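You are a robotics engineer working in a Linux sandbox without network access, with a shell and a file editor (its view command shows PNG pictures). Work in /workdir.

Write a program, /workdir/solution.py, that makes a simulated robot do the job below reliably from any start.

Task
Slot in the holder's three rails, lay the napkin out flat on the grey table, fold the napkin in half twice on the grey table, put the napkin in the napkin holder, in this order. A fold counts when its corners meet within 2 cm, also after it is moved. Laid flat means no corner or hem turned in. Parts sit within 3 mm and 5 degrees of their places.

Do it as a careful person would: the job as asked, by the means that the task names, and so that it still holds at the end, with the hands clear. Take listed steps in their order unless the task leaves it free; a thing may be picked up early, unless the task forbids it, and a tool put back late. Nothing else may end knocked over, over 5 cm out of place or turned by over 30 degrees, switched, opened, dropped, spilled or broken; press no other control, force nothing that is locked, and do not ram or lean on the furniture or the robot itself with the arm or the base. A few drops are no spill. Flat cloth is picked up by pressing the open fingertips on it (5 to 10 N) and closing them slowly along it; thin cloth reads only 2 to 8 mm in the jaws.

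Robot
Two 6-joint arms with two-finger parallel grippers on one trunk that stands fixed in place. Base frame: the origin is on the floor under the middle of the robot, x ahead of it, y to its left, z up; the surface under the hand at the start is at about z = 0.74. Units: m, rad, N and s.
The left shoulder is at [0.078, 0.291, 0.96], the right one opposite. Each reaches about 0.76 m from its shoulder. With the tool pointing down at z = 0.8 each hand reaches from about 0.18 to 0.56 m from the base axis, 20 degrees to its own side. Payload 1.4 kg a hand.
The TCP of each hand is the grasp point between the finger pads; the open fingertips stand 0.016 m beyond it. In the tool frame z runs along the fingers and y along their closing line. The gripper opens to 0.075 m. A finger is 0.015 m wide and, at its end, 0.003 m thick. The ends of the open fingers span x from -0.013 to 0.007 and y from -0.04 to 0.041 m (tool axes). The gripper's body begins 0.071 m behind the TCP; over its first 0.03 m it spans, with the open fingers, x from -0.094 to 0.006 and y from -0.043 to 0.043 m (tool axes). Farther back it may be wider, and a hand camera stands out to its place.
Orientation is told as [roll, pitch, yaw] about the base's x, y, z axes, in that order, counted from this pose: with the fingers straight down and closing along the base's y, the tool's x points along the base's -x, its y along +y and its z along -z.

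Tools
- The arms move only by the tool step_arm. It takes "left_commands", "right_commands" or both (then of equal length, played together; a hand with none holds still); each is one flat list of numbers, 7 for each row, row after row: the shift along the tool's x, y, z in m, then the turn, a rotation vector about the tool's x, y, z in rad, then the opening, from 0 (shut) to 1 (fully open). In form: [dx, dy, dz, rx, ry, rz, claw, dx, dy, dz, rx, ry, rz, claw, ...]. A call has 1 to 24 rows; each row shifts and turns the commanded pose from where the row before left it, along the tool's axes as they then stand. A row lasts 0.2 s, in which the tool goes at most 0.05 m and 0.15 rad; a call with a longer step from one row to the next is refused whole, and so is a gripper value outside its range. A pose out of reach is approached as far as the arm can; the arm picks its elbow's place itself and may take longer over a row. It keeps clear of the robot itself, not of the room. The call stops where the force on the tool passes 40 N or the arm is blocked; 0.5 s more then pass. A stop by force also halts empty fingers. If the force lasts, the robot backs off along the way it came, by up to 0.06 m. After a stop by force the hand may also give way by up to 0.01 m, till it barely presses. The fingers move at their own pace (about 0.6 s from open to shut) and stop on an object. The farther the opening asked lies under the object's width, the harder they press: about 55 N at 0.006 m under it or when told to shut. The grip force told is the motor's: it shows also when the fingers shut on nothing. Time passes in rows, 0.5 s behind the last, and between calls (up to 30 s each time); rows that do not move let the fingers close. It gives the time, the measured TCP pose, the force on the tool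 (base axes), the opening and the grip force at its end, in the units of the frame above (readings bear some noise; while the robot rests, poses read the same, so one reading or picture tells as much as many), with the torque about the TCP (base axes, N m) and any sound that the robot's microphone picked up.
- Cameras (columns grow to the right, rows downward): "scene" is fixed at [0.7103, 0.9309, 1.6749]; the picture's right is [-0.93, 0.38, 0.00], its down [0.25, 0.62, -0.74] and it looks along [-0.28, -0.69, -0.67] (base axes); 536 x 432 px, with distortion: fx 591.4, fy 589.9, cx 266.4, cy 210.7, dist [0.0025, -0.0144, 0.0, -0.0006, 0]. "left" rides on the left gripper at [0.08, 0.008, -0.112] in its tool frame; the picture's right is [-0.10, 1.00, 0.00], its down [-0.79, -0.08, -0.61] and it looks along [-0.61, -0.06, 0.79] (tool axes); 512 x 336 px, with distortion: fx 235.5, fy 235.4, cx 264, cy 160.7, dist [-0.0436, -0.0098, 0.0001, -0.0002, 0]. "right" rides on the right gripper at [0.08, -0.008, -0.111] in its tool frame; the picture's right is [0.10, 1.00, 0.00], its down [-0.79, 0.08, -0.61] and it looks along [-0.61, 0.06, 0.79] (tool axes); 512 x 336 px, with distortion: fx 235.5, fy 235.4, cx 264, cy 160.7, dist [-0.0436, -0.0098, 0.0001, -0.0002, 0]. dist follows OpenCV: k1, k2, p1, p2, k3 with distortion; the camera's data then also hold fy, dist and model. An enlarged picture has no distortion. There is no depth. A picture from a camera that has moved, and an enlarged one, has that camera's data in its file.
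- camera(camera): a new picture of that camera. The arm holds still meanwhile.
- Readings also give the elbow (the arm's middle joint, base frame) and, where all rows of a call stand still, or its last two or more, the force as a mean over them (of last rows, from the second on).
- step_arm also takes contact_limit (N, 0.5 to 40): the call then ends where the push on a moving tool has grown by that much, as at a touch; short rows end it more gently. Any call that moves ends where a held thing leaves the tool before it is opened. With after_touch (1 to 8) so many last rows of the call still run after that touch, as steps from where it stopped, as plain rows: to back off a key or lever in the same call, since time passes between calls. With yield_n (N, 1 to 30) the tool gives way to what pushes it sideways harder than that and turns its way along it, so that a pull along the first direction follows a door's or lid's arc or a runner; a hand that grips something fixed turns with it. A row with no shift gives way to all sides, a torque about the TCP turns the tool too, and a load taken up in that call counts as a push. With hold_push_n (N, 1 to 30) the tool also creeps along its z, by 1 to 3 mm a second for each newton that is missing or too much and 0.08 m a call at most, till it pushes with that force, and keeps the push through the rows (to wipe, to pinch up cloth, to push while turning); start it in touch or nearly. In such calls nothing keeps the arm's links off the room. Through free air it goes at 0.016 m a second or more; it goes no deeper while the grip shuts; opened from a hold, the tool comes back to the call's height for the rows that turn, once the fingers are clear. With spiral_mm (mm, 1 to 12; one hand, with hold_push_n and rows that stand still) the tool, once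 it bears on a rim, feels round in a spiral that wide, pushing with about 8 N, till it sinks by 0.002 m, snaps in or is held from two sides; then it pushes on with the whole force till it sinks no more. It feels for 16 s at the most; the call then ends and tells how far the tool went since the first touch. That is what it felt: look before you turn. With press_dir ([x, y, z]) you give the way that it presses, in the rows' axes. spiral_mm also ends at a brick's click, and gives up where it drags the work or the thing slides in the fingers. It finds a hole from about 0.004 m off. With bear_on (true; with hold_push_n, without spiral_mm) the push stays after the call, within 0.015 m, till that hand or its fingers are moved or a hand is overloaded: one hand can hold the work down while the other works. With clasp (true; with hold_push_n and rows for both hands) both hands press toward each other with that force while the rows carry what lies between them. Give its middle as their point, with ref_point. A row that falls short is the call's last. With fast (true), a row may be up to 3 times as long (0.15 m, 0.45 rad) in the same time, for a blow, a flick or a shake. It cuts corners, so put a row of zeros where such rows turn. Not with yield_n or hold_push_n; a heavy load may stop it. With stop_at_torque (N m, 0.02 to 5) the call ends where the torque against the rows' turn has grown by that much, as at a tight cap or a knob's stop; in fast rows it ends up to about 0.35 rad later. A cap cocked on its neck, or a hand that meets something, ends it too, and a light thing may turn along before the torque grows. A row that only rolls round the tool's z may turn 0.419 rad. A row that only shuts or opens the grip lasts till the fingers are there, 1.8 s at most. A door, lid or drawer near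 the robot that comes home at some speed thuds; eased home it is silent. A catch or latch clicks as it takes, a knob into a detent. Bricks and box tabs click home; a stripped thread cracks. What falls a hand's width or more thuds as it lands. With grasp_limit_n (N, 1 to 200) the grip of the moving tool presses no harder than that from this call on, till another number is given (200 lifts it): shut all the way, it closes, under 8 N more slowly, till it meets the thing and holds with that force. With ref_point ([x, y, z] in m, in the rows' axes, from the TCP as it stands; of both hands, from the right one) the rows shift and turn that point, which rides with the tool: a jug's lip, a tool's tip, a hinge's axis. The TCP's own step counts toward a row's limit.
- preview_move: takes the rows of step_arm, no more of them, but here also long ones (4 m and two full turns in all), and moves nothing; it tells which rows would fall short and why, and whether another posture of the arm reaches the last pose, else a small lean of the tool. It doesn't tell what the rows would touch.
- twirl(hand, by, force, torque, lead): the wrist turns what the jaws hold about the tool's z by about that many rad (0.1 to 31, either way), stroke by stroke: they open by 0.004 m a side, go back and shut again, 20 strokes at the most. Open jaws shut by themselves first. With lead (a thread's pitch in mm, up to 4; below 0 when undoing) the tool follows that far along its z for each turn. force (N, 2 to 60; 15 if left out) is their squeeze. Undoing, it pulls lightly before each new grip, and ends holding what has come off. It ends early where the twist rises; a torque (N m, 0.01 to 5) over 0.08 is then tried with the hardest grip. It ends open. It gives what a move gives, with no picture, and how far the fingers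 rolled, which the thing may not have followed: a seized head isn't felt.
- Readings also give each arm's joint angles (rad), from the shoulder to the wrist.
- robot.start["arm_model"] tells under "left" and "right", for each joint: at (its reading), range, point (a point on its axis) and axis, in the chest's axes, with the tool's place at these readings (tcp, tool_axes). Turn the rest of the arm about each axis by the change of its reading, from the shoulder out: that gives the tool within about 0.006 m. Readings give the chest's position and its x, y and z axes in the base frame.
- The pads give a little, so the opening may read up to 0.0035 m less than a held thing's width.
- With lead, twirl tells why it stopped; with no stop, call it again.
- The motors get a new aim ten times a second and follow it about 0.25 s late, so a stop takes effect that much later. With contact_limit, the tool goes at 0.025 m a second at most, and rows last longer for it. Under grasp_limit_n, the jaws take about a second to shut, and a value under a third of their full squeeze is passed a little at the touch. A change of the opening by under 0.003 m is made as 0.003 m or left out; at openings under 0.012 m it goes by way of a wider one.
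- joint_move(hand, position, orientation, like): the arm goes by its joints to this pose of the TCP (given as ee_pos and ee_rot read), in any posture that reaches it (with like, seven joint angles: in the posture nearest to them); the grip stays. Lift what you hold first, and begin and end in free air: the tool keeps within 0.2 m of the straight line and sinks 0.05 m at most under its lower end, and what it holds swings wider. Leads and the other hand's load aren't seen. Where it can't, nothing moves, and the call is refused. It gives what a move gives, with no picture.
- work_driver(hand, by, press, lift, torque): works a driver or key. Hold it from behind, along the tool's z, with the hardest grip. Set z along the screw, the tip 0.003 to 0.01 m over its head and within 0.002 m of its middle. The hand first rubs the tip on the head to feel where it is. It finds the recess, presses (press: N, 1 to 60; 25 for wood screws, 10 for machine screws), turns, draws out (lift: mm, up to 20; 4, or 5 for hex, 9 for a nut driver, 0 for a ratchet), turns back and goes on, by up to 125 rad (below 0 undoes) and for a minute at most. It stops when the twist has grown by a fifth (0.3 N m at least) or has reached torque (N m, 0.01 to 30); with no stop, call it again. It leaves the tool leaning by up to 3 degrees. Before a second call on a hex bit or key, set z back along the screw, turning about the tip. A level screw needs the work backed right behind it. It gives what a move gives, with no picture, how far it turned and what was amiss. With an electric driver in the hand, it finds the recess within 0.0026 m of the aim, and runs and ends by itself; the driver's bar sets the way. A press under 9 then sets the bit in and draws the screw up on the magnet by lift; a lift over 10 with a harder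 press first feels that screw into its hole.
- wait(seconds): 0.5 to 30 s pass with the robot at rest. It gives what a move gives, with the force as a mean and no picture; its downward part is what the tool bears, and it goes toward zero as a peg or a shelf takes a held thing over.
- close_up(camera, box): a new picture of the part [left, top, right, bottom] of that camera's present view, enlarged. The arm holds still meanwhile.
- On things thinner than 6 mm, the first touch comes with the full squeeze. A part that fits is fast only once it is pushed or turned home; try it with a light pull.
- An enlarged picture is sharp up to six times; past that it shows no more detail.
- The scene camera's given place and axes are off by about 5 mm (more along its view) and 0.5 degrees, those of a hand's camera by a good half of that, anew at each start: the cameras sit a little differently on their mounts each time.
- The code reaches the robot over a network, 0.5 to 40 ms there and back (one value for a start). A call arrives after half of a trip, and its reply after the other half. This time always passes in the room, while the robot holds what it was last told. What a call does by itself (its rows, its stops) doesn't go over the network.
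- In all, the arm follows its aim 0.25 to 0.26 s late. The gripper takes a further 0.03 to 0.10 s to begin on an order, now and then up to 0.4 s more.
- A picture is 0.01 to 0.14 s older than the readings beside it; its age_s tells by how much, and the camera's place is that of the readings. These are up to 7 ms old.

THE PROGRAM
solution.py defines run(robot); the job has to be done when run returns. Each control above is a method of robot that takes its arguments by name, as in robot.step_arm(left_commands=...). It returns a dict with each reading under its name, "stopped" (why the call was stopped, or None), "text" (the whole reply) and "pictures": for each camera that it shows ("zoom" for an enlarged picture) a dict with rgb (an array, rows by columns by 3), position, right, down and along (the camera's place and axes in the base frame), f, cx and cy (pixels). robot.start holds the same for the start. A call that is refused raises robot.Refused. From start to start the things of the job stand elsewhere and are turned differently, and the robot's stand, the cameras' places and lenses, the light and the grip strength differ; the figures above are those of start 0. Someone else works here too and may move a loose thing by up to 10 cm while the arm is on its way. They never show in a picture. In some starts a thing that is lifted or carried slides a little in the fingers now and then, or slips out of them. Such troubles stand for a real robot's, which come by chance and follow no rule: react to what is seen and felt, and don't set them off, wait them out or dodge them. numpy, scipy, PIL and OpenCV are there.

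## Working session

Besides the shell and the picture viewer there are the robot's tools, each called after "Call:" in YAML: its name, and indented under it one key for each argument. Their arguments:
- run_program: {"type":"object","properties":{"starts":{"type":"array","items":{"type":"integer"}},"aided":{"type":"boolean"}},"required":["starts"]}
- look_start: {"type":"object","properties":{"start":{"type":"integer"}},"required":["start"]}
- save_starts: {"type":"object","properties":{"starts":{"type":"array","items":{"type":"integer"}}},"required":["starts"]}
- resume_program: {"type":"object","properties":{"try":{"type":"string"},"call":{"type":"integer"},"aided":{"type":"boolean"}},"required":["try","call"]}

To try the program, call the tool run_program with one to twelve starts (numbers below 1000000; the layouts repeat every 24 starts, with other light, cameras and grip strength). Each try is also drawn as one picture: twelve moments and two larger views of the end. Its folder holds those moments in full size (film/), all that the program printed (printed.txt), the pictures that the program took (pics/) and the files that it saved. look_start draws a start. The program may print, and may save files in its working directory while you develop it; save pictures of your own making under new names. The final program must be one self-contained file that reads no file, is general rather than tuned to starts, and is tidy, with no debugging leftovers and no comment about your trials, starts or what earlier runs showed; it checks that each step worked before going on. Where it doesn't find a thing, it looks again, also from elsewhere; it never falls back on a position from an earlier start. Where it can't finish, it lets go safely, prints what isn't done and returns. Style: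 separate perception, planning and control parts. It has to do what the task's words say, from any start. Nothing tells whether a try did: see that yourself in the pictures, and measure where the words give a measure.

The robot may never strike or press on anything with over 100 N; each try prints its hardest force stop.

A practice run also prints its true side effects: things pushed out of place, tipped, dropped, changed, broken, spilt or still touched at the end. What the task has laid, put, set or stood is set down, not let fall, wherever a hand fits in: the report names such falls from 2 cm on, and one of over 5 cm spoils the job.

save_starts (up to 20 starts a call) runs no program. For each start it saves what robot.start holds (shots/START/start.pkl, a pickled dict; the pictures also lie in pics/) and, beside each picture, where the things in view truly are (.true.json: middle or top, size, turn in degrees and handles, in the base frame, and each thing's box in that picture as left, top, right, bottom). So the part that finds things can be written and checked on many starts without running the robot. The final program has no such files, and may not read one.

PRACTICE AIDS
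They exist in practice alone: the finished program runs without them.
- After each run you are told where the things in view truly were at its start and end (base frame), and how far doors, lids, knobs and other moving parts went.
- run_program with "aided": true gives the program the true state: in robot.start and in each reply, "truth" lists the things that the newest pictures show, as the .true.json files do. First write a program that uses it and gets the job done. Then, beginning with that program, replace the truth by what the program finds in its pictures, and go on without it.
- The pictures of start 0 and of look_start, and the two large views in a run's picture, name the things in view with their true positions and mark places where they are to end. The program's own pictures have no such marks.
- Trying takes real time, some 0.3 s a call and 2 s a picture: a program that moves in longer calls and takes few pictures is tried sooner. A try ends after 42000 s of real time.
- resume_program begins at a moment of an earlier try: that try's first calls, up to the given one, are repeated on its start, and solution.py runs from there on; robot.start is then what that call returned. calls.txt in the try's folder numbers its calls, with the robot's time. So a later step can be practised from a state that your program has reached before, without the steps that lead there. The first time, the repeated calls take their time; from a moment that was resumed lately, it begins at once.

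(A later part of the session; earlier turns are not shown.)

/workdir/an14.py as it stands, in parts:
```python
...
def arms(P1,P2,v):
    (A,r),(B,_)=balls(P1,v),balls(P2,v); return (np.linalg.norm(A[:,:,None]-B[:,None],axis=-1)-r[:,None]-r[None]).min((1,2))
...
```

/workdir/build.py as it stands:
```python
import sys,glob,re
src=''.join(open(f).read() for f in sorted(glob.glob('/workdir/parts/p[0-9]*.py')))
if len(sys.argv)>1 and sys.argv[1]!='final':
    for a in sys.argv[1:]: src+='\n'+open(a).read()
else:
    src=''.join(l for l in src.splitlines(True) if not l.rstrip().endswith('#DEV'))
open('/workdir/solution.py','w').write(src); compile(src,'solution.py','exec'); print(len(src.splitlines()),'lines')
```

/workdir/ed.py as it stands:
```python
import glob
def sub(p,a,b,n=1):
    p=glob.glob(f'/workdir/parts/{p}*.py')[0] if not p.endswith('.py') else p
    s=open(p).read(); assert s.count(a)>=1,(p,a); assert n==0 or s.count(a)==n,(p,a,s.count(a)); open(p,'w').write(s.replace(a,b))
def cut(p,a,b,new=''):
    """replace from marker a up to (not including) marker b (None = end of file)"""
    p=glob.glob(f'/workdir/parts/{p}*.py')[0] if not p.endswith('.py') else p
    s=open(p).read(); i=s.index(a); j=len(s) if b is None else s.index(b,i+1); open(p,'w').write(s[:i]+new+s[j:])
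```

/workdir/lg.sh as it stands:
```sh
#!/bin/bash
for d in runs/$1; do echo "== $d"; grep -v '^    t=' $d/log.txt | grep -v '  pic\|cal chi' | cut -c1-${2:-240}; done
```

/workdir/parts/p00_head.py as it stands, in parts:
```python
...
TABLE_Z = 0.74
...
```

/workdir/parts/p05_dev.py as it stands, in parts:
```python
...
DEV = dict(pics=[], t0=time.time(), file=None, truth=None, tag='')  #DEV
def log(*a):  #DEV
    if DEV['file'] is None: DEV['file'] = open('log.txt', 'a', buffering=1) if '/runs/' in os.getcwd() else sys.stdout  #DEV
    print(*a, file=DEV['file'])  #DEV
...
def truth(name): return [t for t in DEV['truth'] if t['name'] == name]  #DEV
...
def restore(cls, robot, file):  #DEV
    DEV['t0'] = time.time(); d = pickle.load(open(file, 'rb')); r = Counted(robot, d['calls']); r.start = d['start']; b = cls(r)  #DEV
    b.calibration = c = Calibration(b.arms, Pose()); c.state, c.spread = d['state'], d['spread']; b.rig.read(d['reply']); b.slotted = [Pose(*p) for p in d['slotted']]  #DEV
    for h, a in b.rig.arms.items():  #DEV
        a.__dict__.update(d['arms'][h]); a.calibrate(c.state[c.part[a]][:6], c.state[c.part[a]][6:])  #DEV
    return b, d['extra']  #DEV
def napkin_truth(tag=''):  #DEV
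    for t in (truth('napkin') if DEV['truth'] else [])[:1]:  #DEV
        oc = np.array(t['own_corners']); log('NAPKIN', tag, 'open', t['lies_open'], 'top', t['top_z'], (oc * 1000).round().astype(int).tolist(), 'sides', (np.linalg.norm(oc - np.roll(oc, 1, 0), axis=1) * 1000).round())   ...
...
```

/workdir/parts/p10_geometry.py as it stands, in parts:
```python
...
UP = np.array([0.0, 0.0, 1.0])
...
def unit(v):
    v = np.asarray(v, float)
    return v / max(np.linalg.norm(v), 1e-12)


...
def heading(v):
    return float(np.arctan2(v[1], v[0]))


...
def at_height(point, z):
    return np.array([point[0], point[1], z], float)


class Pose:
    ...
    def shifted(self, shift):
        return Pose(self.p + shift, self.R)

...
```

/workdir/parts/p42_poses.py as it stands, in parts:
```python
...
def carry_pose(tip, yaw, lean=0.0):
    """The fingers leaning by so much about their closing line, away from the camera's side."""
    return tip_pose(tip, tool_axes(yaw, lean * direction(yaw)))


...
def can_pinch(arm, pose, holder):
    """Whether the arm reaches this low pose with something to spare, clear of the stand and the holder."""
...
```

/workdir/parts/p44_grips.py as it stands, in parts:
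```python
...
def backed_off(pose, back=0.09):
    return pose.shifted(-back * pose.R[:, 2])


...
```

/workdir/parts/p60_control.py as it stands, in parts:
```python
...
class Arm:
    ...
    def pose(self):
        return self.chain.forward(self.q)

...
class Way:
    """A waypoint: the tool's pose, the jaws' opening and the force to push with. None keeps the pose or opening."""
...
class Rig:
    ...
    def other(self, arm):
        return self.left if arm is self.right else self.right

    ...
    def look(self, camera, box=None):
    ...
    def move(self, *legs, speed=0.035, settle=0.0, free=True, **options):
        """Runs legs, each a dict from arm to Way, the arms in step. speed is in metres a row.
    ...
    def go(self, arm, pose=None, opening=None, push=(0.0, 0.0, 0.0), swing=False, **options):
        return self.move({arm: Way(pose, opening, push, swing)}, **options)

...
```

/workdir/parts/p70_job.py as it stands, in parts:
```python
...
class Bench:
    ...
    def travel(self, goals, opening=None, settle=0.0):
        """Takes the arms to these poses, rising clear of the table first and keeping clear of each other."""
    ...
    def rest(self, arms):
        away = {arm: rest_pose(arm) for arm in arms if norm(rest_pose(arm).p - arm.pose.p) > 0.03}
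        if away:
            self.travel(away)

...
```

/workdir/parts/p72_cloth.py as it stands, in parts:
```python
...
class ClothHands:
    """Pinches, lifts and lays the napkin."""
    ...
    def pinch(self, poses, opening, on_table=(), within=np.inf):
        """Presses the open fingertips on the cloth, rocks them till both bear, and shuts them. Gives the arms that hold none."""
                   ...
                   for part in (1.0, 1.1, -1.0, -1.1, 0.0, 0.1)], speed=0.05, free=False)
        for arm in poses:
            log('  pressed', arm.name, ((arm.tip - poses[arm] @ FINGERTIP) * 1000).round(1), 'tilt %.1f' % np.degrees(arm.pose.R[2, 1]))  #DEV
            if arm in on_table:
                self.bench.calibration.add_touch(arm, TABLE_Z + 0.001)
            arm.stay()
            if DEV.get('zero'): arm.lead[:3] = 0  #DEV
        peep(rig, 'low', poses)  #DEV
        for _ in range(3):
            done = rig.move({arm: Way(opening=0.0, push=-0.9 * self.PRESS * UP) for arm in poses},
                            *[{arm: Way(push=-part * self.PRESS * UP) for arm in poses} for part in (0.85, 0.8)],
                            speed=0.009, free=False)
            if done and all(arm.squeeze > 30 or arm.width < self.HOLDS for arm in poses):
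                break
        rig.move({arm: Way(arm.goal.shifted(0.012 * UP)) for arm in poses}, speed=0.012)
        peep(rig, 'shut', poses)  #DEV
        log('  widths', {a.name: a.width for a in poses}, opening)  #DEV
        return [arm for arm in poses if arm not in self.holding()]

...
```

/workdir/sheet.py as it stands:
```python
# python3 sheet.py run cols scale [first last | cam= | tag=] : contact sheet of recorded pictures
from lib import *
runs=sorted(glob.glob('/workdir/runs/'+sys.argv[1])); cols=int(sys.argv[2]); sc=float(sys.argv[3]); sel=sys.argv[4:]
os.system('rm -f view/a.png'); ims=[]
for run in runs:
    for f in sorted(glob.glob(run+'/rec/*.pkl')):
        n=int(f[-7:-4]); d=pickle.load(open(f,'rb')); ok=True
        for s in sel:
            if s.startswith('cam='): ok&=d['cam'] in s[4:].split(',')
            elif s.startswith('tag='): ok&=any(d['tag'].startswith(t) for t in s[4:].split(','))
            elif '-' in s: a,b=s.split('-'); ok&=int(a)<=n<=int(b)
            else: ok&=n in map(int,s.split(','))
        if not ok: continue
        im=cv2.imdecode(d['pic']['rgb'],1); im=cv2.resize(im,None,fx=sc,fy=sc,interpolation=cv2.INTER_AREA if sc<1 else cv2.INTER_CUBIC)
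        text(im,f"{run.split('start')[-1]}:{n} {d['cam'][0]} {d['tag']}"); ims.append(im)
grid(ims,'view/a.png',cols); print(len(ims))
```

View /workdir/view/a.png

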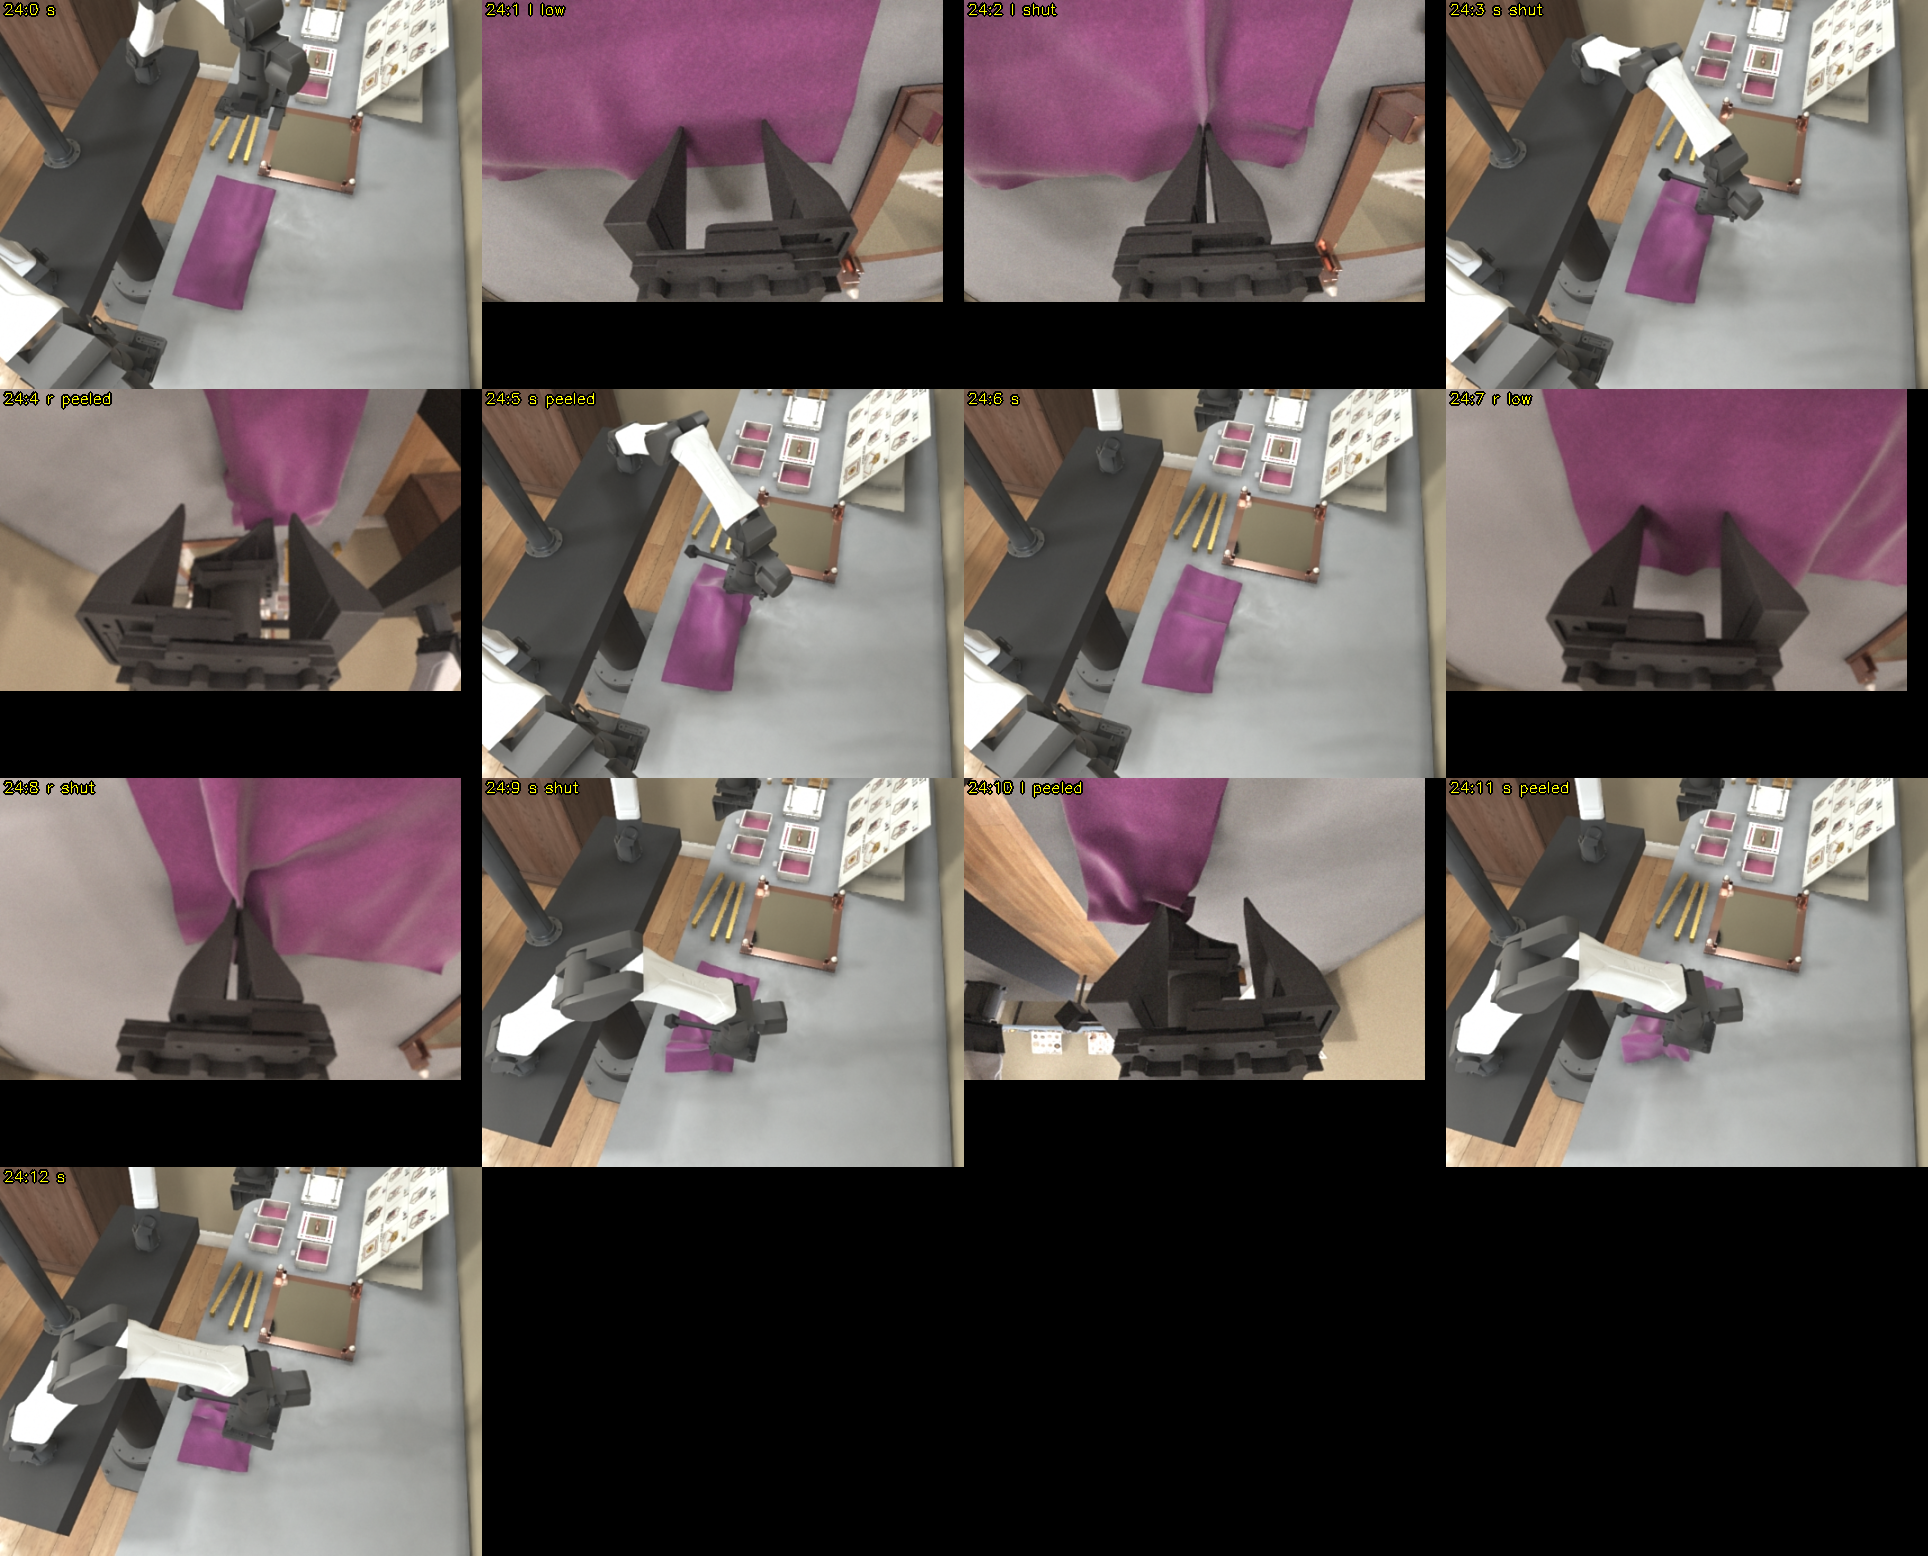

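```bash
cd /workdir && grep -A9 "pressed" runs/034_start24/log.txt | cut -c1-190; grep -A5 "pressed" runs/033_start24/log.txt | grep -v pic| cut -c1-190
```

```text
  pressed left [-0.8 -2.  -1.6] tilt -0.1
  pic 1 left low
    t=255.4 real=77 l n=9 tip=[431.5   5.7 739.1] miss=[-0.3 -0.8 -0.6] rot=[-0.2  0.  -0. ] lag=[  1.  82.  38. -41.  48.  -0.] F=[-0.7, 0.7, 14.8] w=0.005 gf=8.7 
    t=256.6 real=91 l n=3 tip=[431.7   6.  739. ] miss=[-0.5 -1.1 -0.6] rot=[-0.3  0.1 -0. ] lag=[  1.  82.  38. -41.  46.  -0.] F=[-1.0, 0.9, 15.4] w=0.005 gf=8.7 
    t=257.7 real=104 l n=3 tip=[431.7   6.  739. ] miss=[-0.5 -1.1 -0.6] rot=[-0.3  0.1 -0. ] lag=[  1.  82.  38. -41.  46.  -0.] F=[-0.5, -0.3, 15.4] w=0.005 gf=8.6 
    t=259.2 real=118 l n=5 tip=[428.7   7.5 745.2] miss=[ 2.6 -2.6  5.2] rot=[-0.8 -0.4  0.1] lag=[ -1. -36. -18.  13.   8.  -0.] F=[-0.7, -0.2, -2.9] w=0.0018 gf=54.7 
  pic 2 left shut
  widths {'left': 0.0018} 0.056
  pic 3 scene shut
NAPKIN pinched open 0.46 top 0.763 [[468, 89, 741], [460, 64, 762], [470, -211, 742], [438, -204, 740]] sides [295.  34. 276.  33.]
--
  pressed right [-1.  -1.4 -1. ] tilt -0.6
  pic 7 right low
    t=298.3 real=394 r n=9 tip=[ 423.3 -153.1  738.9] miss=[-0.7  1.9  0.1] rot=[0.2 0.1 0.1] lag=[  3.  66.  31. -75.  -0.  -3.] F=[-1.7, -0.4, 16.0] w=0.0068 gf=9.4 
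    t=299.4 real=406 r n=3 tip=[ 423.7 -152.9  739.6] miss=[-1.1  1.8 -0.6] rot=[0.2 0.2 0.1] lag=[  3.  68.  31. -75.  -0.  -3.] F=[-1.2, 0.2, 15.4] w=0.0068 gf=8.3 
    t=300.5 real=420 r n=3 tip=[ 423.4 -152.2  739.6] miss=[-0.8  1.1 -0.6] rot=[ 0.2  0.2 -0. ] lag=[  1.  68.  31. -75.  -0.  -3.] F=[-1.3, -1.4, 16.5] w=0.0068 gf=8.0 
    t=302.6 real=438 r n=5 tip=[ 421.3 -152.5  749.7] miss=[1.3 1.4 1.3] rot=[ 0.1 -0.7 -0. ] lag=[  3. -35.  -7.   3. -12.  -2.] F=[0.2, 0.4, -3.3] w=0.0029 gf=55.1 
  pic 8 right shut
  widths {'right': 0.0029} 0.056
  pic 9 scene shut
NAPKIN pinched open 0.41 top 0.782 [[482, 64, 741], [473, 45, 757], [468, -192, 746], [441, -194, 744]] sides [261.  26. 237.  27.]
  pressed left [1.  0.8 0.4] tilt -0.2
    t=256.6 real=84 l n=9 tip=[433.    9.2 740.3] miss=[ 0.  -1.5  0. ] rot=[-0.4 -0.   0.1] lag=[  1.  35.  19. -15.  26.   2.] F=[-2.8, 1.2, 5.9] w=0.0018 gf=51.5 
    t=257.8 real=95 l n=3 tip=[431.8   8.9 748.6] miss=[ 1.3 -1.2  3.8] rot=[-0.6 -0.3  0.2] lag=[ -1. -39.  -6.   8.  10.   2.] F=[-0.4, 0.6, -2.6] w=0.0018 gf=52.3 
  widths {'left': 0.0018} 0.056
NAPKIN pinched open 0.48 top 0.764 [[474, 96, 741], [463, 69, 755], [471, -209, 742], [435, -208, 741]] sides [306.  32. 278.  36.]
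--
  pressed right [-1.6 -1.6  0.3] tilt -0.2
    t=290.6 real=340 r n=9 tip=[ 433.5 -108.7  740.2] miss=[-0.3 -2.9  0.1] rot=[-1.  -0.1 -0. ] lag=[  1.  31.  14. -37.   9.  -3.] F=[-0.4, 0.1, 8.0] w=0.0025 gf=55.2 
    t=291.8 real=354 r n=3 tip=[ 430.  -110.9  747.9] miss=[ 3.3 -0.7  4.4] rot=[-0.7 -1.   0.1] lag=[  3. -37. -15.  15.   4.  -3.] F=[-1.0, 0.5, -3.8] w=0.0025 gf=55.1 
  widths {'right': 0.0025} 0.056
NAPKIN pinched open 0.43 top 0.769 [[492, 103, 741], [452, 52, 751], [484, -157, 746], [458, -157, 748]] sides [262.  66. 211.  26.]
--
  pressed left [-0.8 -1.2  2.4] tilt -2.9
    t=325.2 real=605 l n=9 tip=[434.3 -61.8 741.3] miss=[ 1.4 -4.5  1. ] rot=[-1.1  0.1  0.1] lag=[ -1.  29.   1. -15.  22.  -0.] F=[-6.6, 5.0, 3.0] w=0.0029 gf=55.0 
    t=326.4 real=619 l n=3 tip=[431.1 -59.  744.2] miss=[ 4.7 -7.3 10.2] rot=[-1.7 -0.8  0.1] lag=[  0. -26. -27.  24.   3.   4.] F=[0.4, -0.7, -2.9] w=0.0029 gf=54.8 
  widths {'left': 0.0029} 0.056
NAPKIN pinched open 0.4 top 0.792 [[496, 72, 741], [457, 23, 752], [500, -138, 747], [476, -133, 749]] sides [206.  64. 167.  25.]
--
  pressed right [-1.3  0.1 -0.3] tilt 0.2
    t=359.8 real=850 r n=7 tip=[436.3 -88.7 740.6] miss=[ 1.1 -3.5 -0.9] rot=[-1.1 -0.4  0.1] lag=[  0.  34.  15. -42.  12.  -6.] F=[-0.9, -1.3, 9.0] w=0.0076 gf=9.7 
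    t=360.9 real=859 r n=3 tip=[436.3 -88.7 740.6] miss=[ 1.1 -3.5 -0.9] rot=[-1.1 -0.4  0.1] lag=[  0.  34.  15. -42.  12.  -6.] F=[-0.3, -0.2, 8.5] w=0.0076 gf=10.0 
    t=362.1 real=869 r n=3 tip=[436.3 -88.7 740.6] miss=[ 1.1 -3.5 -0.9] rot=[-1.1 -0.4  0.1] lag=[  0.  34.  15. -42.  12.  -6.] F=[-0.5, 0.4, 8.3] w=0.0076 gf=9.3 
    t=363.7 real=883 r n=3 tip=[433.9 -89.3 747.7] miss=[ 3.6 -2.8  4. ] rot=[-0.9 -1.1  0.1] lag=[  0. -38. -11.  12.   8.  -6.] F=[-0.2, -0.1, -3.1] w=0.0022 gf=47.9 
  widths {'right': 0.0022} 0.04
--
  pressed left [ 5.7 -6.6  0.2] tilt 0.1
    t=395.8 real=1100 l n=7 tip=[414.  -28.4 740.1] miss=[-2.9  2.8  0. ] rot=[0.4 0.4 0.1] lag=[ -1.  42.  41. -10.  47.  -5.] F=[-2.8, 1.4, 6.9] w=0.0018 gf=55.3 
    t=397.1 real=1113 l n=4 tip=[415.6 -26.9 750.4] miss=[-4.5  1.3  1.8] rot=[-0.   0.6 -0.1] lag=[  1. -42.  11.  12.   8.  -5.] F=[1.4, -0.7, -3.6] w=0.0018 gf=55.0 
  widths {'left': 0.0018} 0.04
NAPKIN pinched open 0.47 top 0.777 [[451, 96, 741], [434, 40, 753], [496, -212, 753], [479, -214, 749]] sides [311.  60. 260.  18.]
--
  pressed right [-1.9 -2.1 -1. ] tilt -0.0
    t=439.5 real=1451 r n=10 tip=[ 439.5 -141.6  739.6] miss=[ 0.3 -0.1 -0.6] rot=[-0.2 -0.1  0.1] lag=[  1.  44.  19. -46. -15.  -6.] F=[-0.1, -0.8, 11.2] w=0.0029 gf=43.8 
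    t=440.8 real=1467 r n=4 tip=[ 437.  -142.   747.6] miss=[2.8 0.3 3.4] rot=[-0.2 -0.6  0.1] lag=[  1. -31. -21.  18.  -8.  -6.] F=[1.1, 1.5, -2.7] w=0.0029 gf=43.8 
  widths {'right': 0.0029} 0.07
NAPKIN pinched open 0.4 top 0.782 [[448, 94, 741], [404, -3, 742], [479, -137, 747], [467, -168, 754]] sides [263. 107. 154.  34.]
```

```bash
cd /workdir; cat > e1.py <<'EOF'
from ed import *
sub('p72','''        for _ in range(3):
            done = rig.move({arm: Way(opening=0.0, push=-0.9 * self.PRESS * UP) for arm in poses},
                            *[{arm: Way(push=-part * self.PRESS * UP) for arm in poses} for part in (0.85, 0.8)],
                            speed=0.009, free=False)
''','''        for press in self.PRESS * np.array([0.9, 0.5, 0.2, -0.1]):
            done = rig.move({arm: Way(opening=0.0, push=-press * UP) for arm in poses},
                            *[{arm: Way(push=-(press - less) * UP) for arm in poses} for less in (0.4, 0.8)],
                            speed=0.009, free=False)
''')
EOF
python e1.py; cat > exp.py <<'EOF'
def run(robot):
    b,extra=restore(Bench,robot,'/workdir/runs/028_start24/ck_fold1.pkl'); DEV['limit']=900; rig=b.rig; h=ClothHands(b); DEV['zero']=True
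    try:
        for name,s,inset,opening,press,lean in (('left',.25,.03,.074,8,0),):
            arm=rig.arms[name]; b.rest([rig.other(arm)]); rig.look('scene'); napkin_truth('before')
            c=np.array(truth('napkin')[0]['own_corners']); along=unit(at_height(c[2]-c[1],0)); out=np.cross(UP,along)
            p=at_height(c[1]+s*(c[2]-c[1])-inset*out,TABLE_Z); pose=carry_pose(p,heading(out),lean)
            log('TRIAL',name,s,inset,opening,press,can_pinch(arm,pose,b.holder)); h.PRESS=press
            b.travel({arm:backed_off(pose)},opening); DEV['peep']=True; h.pinch({arm:pose},opening)
            rig.look('scene'); napkin_truth('pinched')
            rig.go(arm,pose.shifted(.06*UP-.02*out),speed=.02)
            rig.look(name); napkin_truth('peeled'); DEV['tag']=''
    except KeyboardInterrupt: log('watchdog')
EOF
python build.py exp.py
```

```text
2160 lines
```

Call:
resume_program:
  try: "028_start24"
  call: 175
  aided: true

```text
start 24: the program ran to its end; ended at 266 s after 18 calls; force stops 0; side effects: napkin is still touched; picture: runs/035_start24/film.png
truly, at the start (base frame, m): rhinestone rail middle [0.286, 0.281, 0.752], turned -99.0 degrees; rhinestone rail middle [0.338, 0.253, 0.752], turned 87.0 degrees; rhinestone rail middle [0.372, 0.257, 0.752], turned -89.0 degrees; napkin middle [0.458, -0.135, 0.755], its own corners [[0.472, -0.083, 0.741], [0.554, -0.101, 0.756], [0.523, -0.224, 0.741], [0.333, -0.131, 0.741]], 37% lying open; grey table top [0.595, -0.02, 0.74], turned -90.0 degrees; napkin holder top [0.54, 0.255, 0.748], turned -90.0 degrees; napkin holder middle [0.54, 0.255, 0.766], turned -90.0 degrees; little drawer middle [0.344, 0.505, 0.755], turned -90.0 degrees; little drawer middle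 [0.499, 0.465, 0.755], turned -90.0 degrees
truly, at the end (base frame, m): rhinestone rail middle [0.286, 0.281, 0.752], turned -99.0 degrees; rhinestone rail middle [0.338, 0.253, 0.752], turned 87.0 degrees; rhinestone rail middle [0.372, 0.257, 0.752], turned -89.0 degrees; napkin middle [0.385, -0.054, 0.76], its own corners [[0.465, 0.038, 0.741], [0.424, 0.052, 0.763], [0.481, -0.183, 0.741], [0.448, -0.183, 0.741]], 38% lying open; grey table top [0.595, -0.02, 0.74], turned -90.0 degrees; napkin holder top [0.54, 0.255, 0.748], turned -90.0 degrees; red tape gun middle [0.449, -0.526, 0.769], turned 10.0 degrees; napkin holder middle [0.54, 0.255, 0.766], turned -90.0 degrees; brown carton left bottom flap middle [0.358, -0.715, 0.748], turned to 0.0 degrees (shut 90.0, open 0.0); brown carton front bottom flap middle [0.354, -0.74, 0.742], turned to 0.0 degrees (shut 90.0, open 0.0); brown carton left wall middle [0.445, -0.715, 0.748], turned to 2.0 degrees (shut 90.0, open 0.0); brown carton middle [0.445, -0.74, 0.742], turned -90.0 degrees; brown carton left top flap middle [0.533, -0.715, 0.748], turned to 0.0 degrees (shut 90.0, open 0.0)
truly, parts that move: brown carton left bottom flap turns from 90 (shut) to 0 (open) degrees: 0 at the start, 0 to 0 on the way, 0 at the end; brown carton front bottom flap turns from 90 (shut) to 0 (open) degrees: 0 at the start, 0 to 0 on the way, 0 at the end; brown carton left wall turns from 90 (shut) to 0 (open) degrees: 2 at the start, 2 to 2 on the way, 2 at the end; brown carton left top flap turns from 90 (shut) to 0 (open) degrees: 0 at the start, 0 to 0 on the way, 0 at the end
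```

```bash
cd /workdir && ./lg.sh '035*' | grep -v slips; grep -B1 -A5 "pressed" runs/035_start24/log.txt | cut -c1-190; python sheet.py 035_start24 3 1.2 cam=left
```

```text
== runs/035_start24
NAPKIN before open 0.49 top 0.76 [[471, 95, 741], [463, 85, 757], [459, -229, 743], [429, -222, 741]] sides [320.  20. 314.  31.]
TRIAL left 0.25 0.03 0.074 8 True
  pressed left [ 1.3 -2.5  0.6] tilt -0.4
  widths {'left': 0.0029} 0.074
NAPKIN pinched open 0.43 top 0.772 [[471, 86, 741], [443, 60, 762], [479, -195, 742], [446, -191, 740]] sides [278.  44. 258.  33.]
NAPKIN peeled open 0.38 top 0.819 [[465, 38, 741], [424, 52, 763], [481, -183, 741], [448, -183, 741]] sides [222.  49. 243.  33.]
    t=252.5 real=44 l n=7 tip=[433.3   4.4 740.6] miss=[-0.2  1.2  0.6] rot=[ 0.4  0.1 -0.1] lag=[ 8. 68.  0. -6. 40.  2.] F=[-6.9, 5.4, 8.8] w=0.0734 gf=0.1 
  pressed left [ 1.3 -2.5  0.6] tilt -0.4
  pic 1 left low
    t=261.3 real=125 l n=11 tip=[433.    4.2 740.6] miss=[0.2 0.1 0. ] rot=[-0.  -0.1 -0. ] lag=[ -0.  35.  19. -11.  31.   2.] F=[-0.7, 0.1, 7.1] w=0.0065 gf=6.3 
    t=262.6 real=137 l n=3 tip=[433.1   4.2 741.3] miss=[ 0.2  0.2 -0.7] rot=[-0.  -0.1 -0. ] lag=[-0. 18. 11. -2. 23.  2.] F=[-3.9, 1.8, 3.7] w=0.0061 gf=5.0 
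    t=263.7 real=145 l n=3 tip=[433.2   4.6 741.8] miss=[ 0.1 -0.2 -1.2] rot=[-0.2 -0.  -0. ] lag=[-0.  4.  7.  3. 15.  2.] F=[-0.1, -0.6, 1.4] w=0.0029 gf=55.1 
    t=264.4 real=151 l n=1 tip=[434.2   4.5 749.5] miss=[-0.9 -0.2  3.1] rot=[-0.1 -0.2 -0.1] lag=[  2. -42.   4.   7.  15.   2.] F=[-1.2, -0.1, -2.5] w=0.0029 gf=54.7 
3
```

View /workdir/view/a.png

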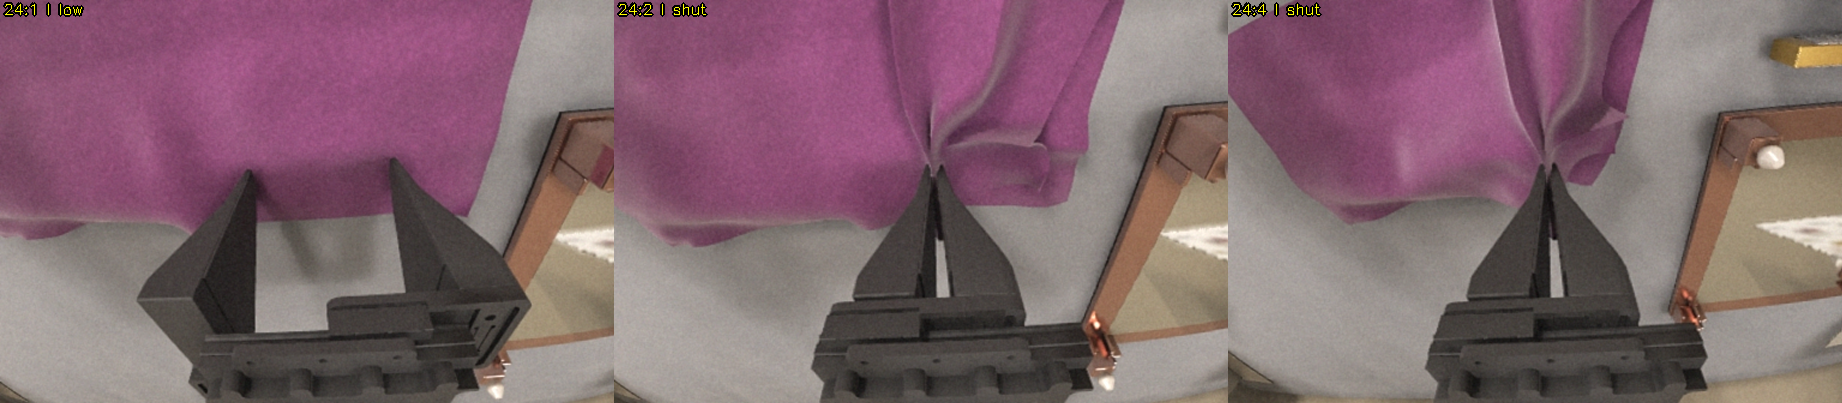

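```bash
cd /workdir && sed -i "s/('left',.25,.03,.074,8,0),/('left',.25,.03,.056,8,0),/; s/pose=carry_pose(p,heading(out),lean)/pose=tilted(carry_pose(p,heading(out),lean),-.045)/" exp.py && python build.py exp.py
```

```text
2160 lines
```

Call:
resume_program:
  try: "028_start24"
  call: 175
  aided: true

```text
start 24: the program ran to its end; ended at 256 s after 13 calls; force stops 0; side effects: napkin is still touched; picture: runs/036_start24/film.png
truly, at the start (base frame, m): rhinestone rail middle [0.286, 0.281, 0.752], turned -99.0 degrees; rhinestone rail middle [0.338, 0.253, 0.752], turned 87.0 degrees; rhinestone rail middle [0.372, 0.257, 0.752], turned -89.0 degrees; napkin middle [0.458, -0.135, 0.755], its own corners [[0.472, -0.083, 0.741], [0.554, -0.101, 0.756], [0.523, -0.224, 0.741], [0.333, -0.131, 0.741]], 37% lying open; grey table top [0.595, -0.02, 0.74], turned -90.0 degrees; napkin holder top [0.54, 0.255, 0.748], turned -90.0 degrees; napkin holder middle [0.54, 0.255, 0.766], turned -90.0 degrees; little drawer middle [0.344, 0.505, 0.755], turned -90.0 degrees; little drawer middle [0.499, 0.465, 0.755], turned -90.0 degrees
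truly, at the end (base frame, m): rhinestone rail middle [0.286, 0.281, 0.752], turned -99.0 degrees; rhinestone rail middle [0.338, 0.253, 0.752], turned 87.0 degrees; rhinestone rail middle [0.372, 0.257, 0.752], turned -89.0 degrees; napkin middle [0.387, -0.062, 0.751], its own corners [[0.474, 0.096, 0.741], [0.45, 0.03, 0.754], [0.475, -0.202, 0.741], [0.433, -0.212, 0.741]], 47% lying open; grey table top [0.595, -0.02, 0.74], turned -90.0 degrees; napkin holder top [0.54, 0.255, 0.748], turned -90.0 degrees; red tape gun middle [0.449, -0.526, 0.769], turned 10.0 degrees; napkin holder middle [0.54, 0.255, 0.766], turned -90.0 degrees; brown carton left bottom flap middle [0.358, -0.715, 0.748], turned to 0.0 degrees (shut 90.0, open 0.0); brown carton front bottom flap middle [0.354, -0.74, 0.742], turned to 0.0 degrees (shut 90.0, open 0.0); brown carton left wall middle [0.445, -0.715, 0.748], turned to 2.0 degrees (shut 90.0, open 0.0); brown carton middle [0.445, -0.74, 0.742], turned -90.0 degrees; brown carton left top flap middle [0.533, -0.715, 0.748], turned to 0.0 degrees (shut 90.0, open 0.0)
truly, parts that move: brown carton left bottom flap turns from 90 (shut) to 0 (open) degrees: 0 at the start, 0 to 0 on the way, 0 at the end; brown carton front bottom flap turns from 90 (shut) to 0 (open) degrees: 0 at the start, 0 to 0 on the way, 0 at the end; brown carton left wall turns from 90 (shut) to 0 (open) degrees: 2 at the start, 2 to 2 on the way, 2 at the end; brown carton left top flap turns from 90 (shut) to 0 (open) degrees: 0 at the start, 0 to 0 on the way, 0 at the end
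```

```bash
cd /workdir && ./lg.sh '036*' | grep -v slips; grep -B3 -A5 "pressed" runs/036_start24/log.txt | cut -c1-190
```

```text
== runs/036_start24
NAPKIN before open 0.49 top 0.76 [[471, 95, 741], [463, 85, 757], [459, -229, 743], [429, -222, 741]] sides [320.  20. 314.  31.]
TRIAL left 0.25 0.03 0.056 8 True
  pressed left [0.7 0.4 1.1] tilt -2.0
  widths {'left': 0.0018} 0.056
NAPKIN pinched open 0.47 top 0.769 [[474, 95, 741], [466, 68, 755], [474, -208, 742], [433, -212, 741]] sides [310.  31. 276.  41.]
NAPKIN peeled open 0.47 top 0.811 [[474, 96, 741], [450, 30, 754], [475, -202, 741], [433, -212, 741]] sides [311.  71. 234.  43.]
    t=248.8 real=23 l n=5 tip=[432.8   7.4 742.3] miss=[-0.8 -0.5 -8.3] rot=[-0.2  0.3 -0.4] lag=[ 10.  37.  17. -32.  10.  11.] F=[-0.3, 1.2, 5.8] w=0.0554 gf=0.1 
  slips {'left': np.float64(0.5)}
    t=250.9 real=38 l n=7 tip=[432.7   7.3 741.1] miss=[0.2 0.1 1.2] rot=[-0.5  0.5  0.3] lag=[ 3. 63.  2. -5. 28. -2.] F=[-5.1, 4.4, 8.2] w=0.0554 gf=0.0 
  pressed left [0.7 0.4 1.1] tilt -2.0
  pic 1 left low
    t=253.3 real=59 l n=9 tip=[432.4  12.  740.8] miss=[ 0.2 -4.7  0.3] rot=[-1.3  0.   0.1] lag=[  0.  33.  22. -21.  14.  -0.] F=[-5.4, 4.3, 6.8] w=0.0018 gf=54.8 
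    t=254.4 real=67 l n=3 tip=[434.5   8.7 753. ] miss=[-1.9 -1.4  0.1] rot=[-0.8  0.5  0.2] lag=[ -2. -31.  -4.   8.  -1.   1.] F=[6.3, -4.5, -1.9] w=0.0018 gf=55.0 
  pic 2 left shut
  widths {'left': 0.0018} 0.056
```

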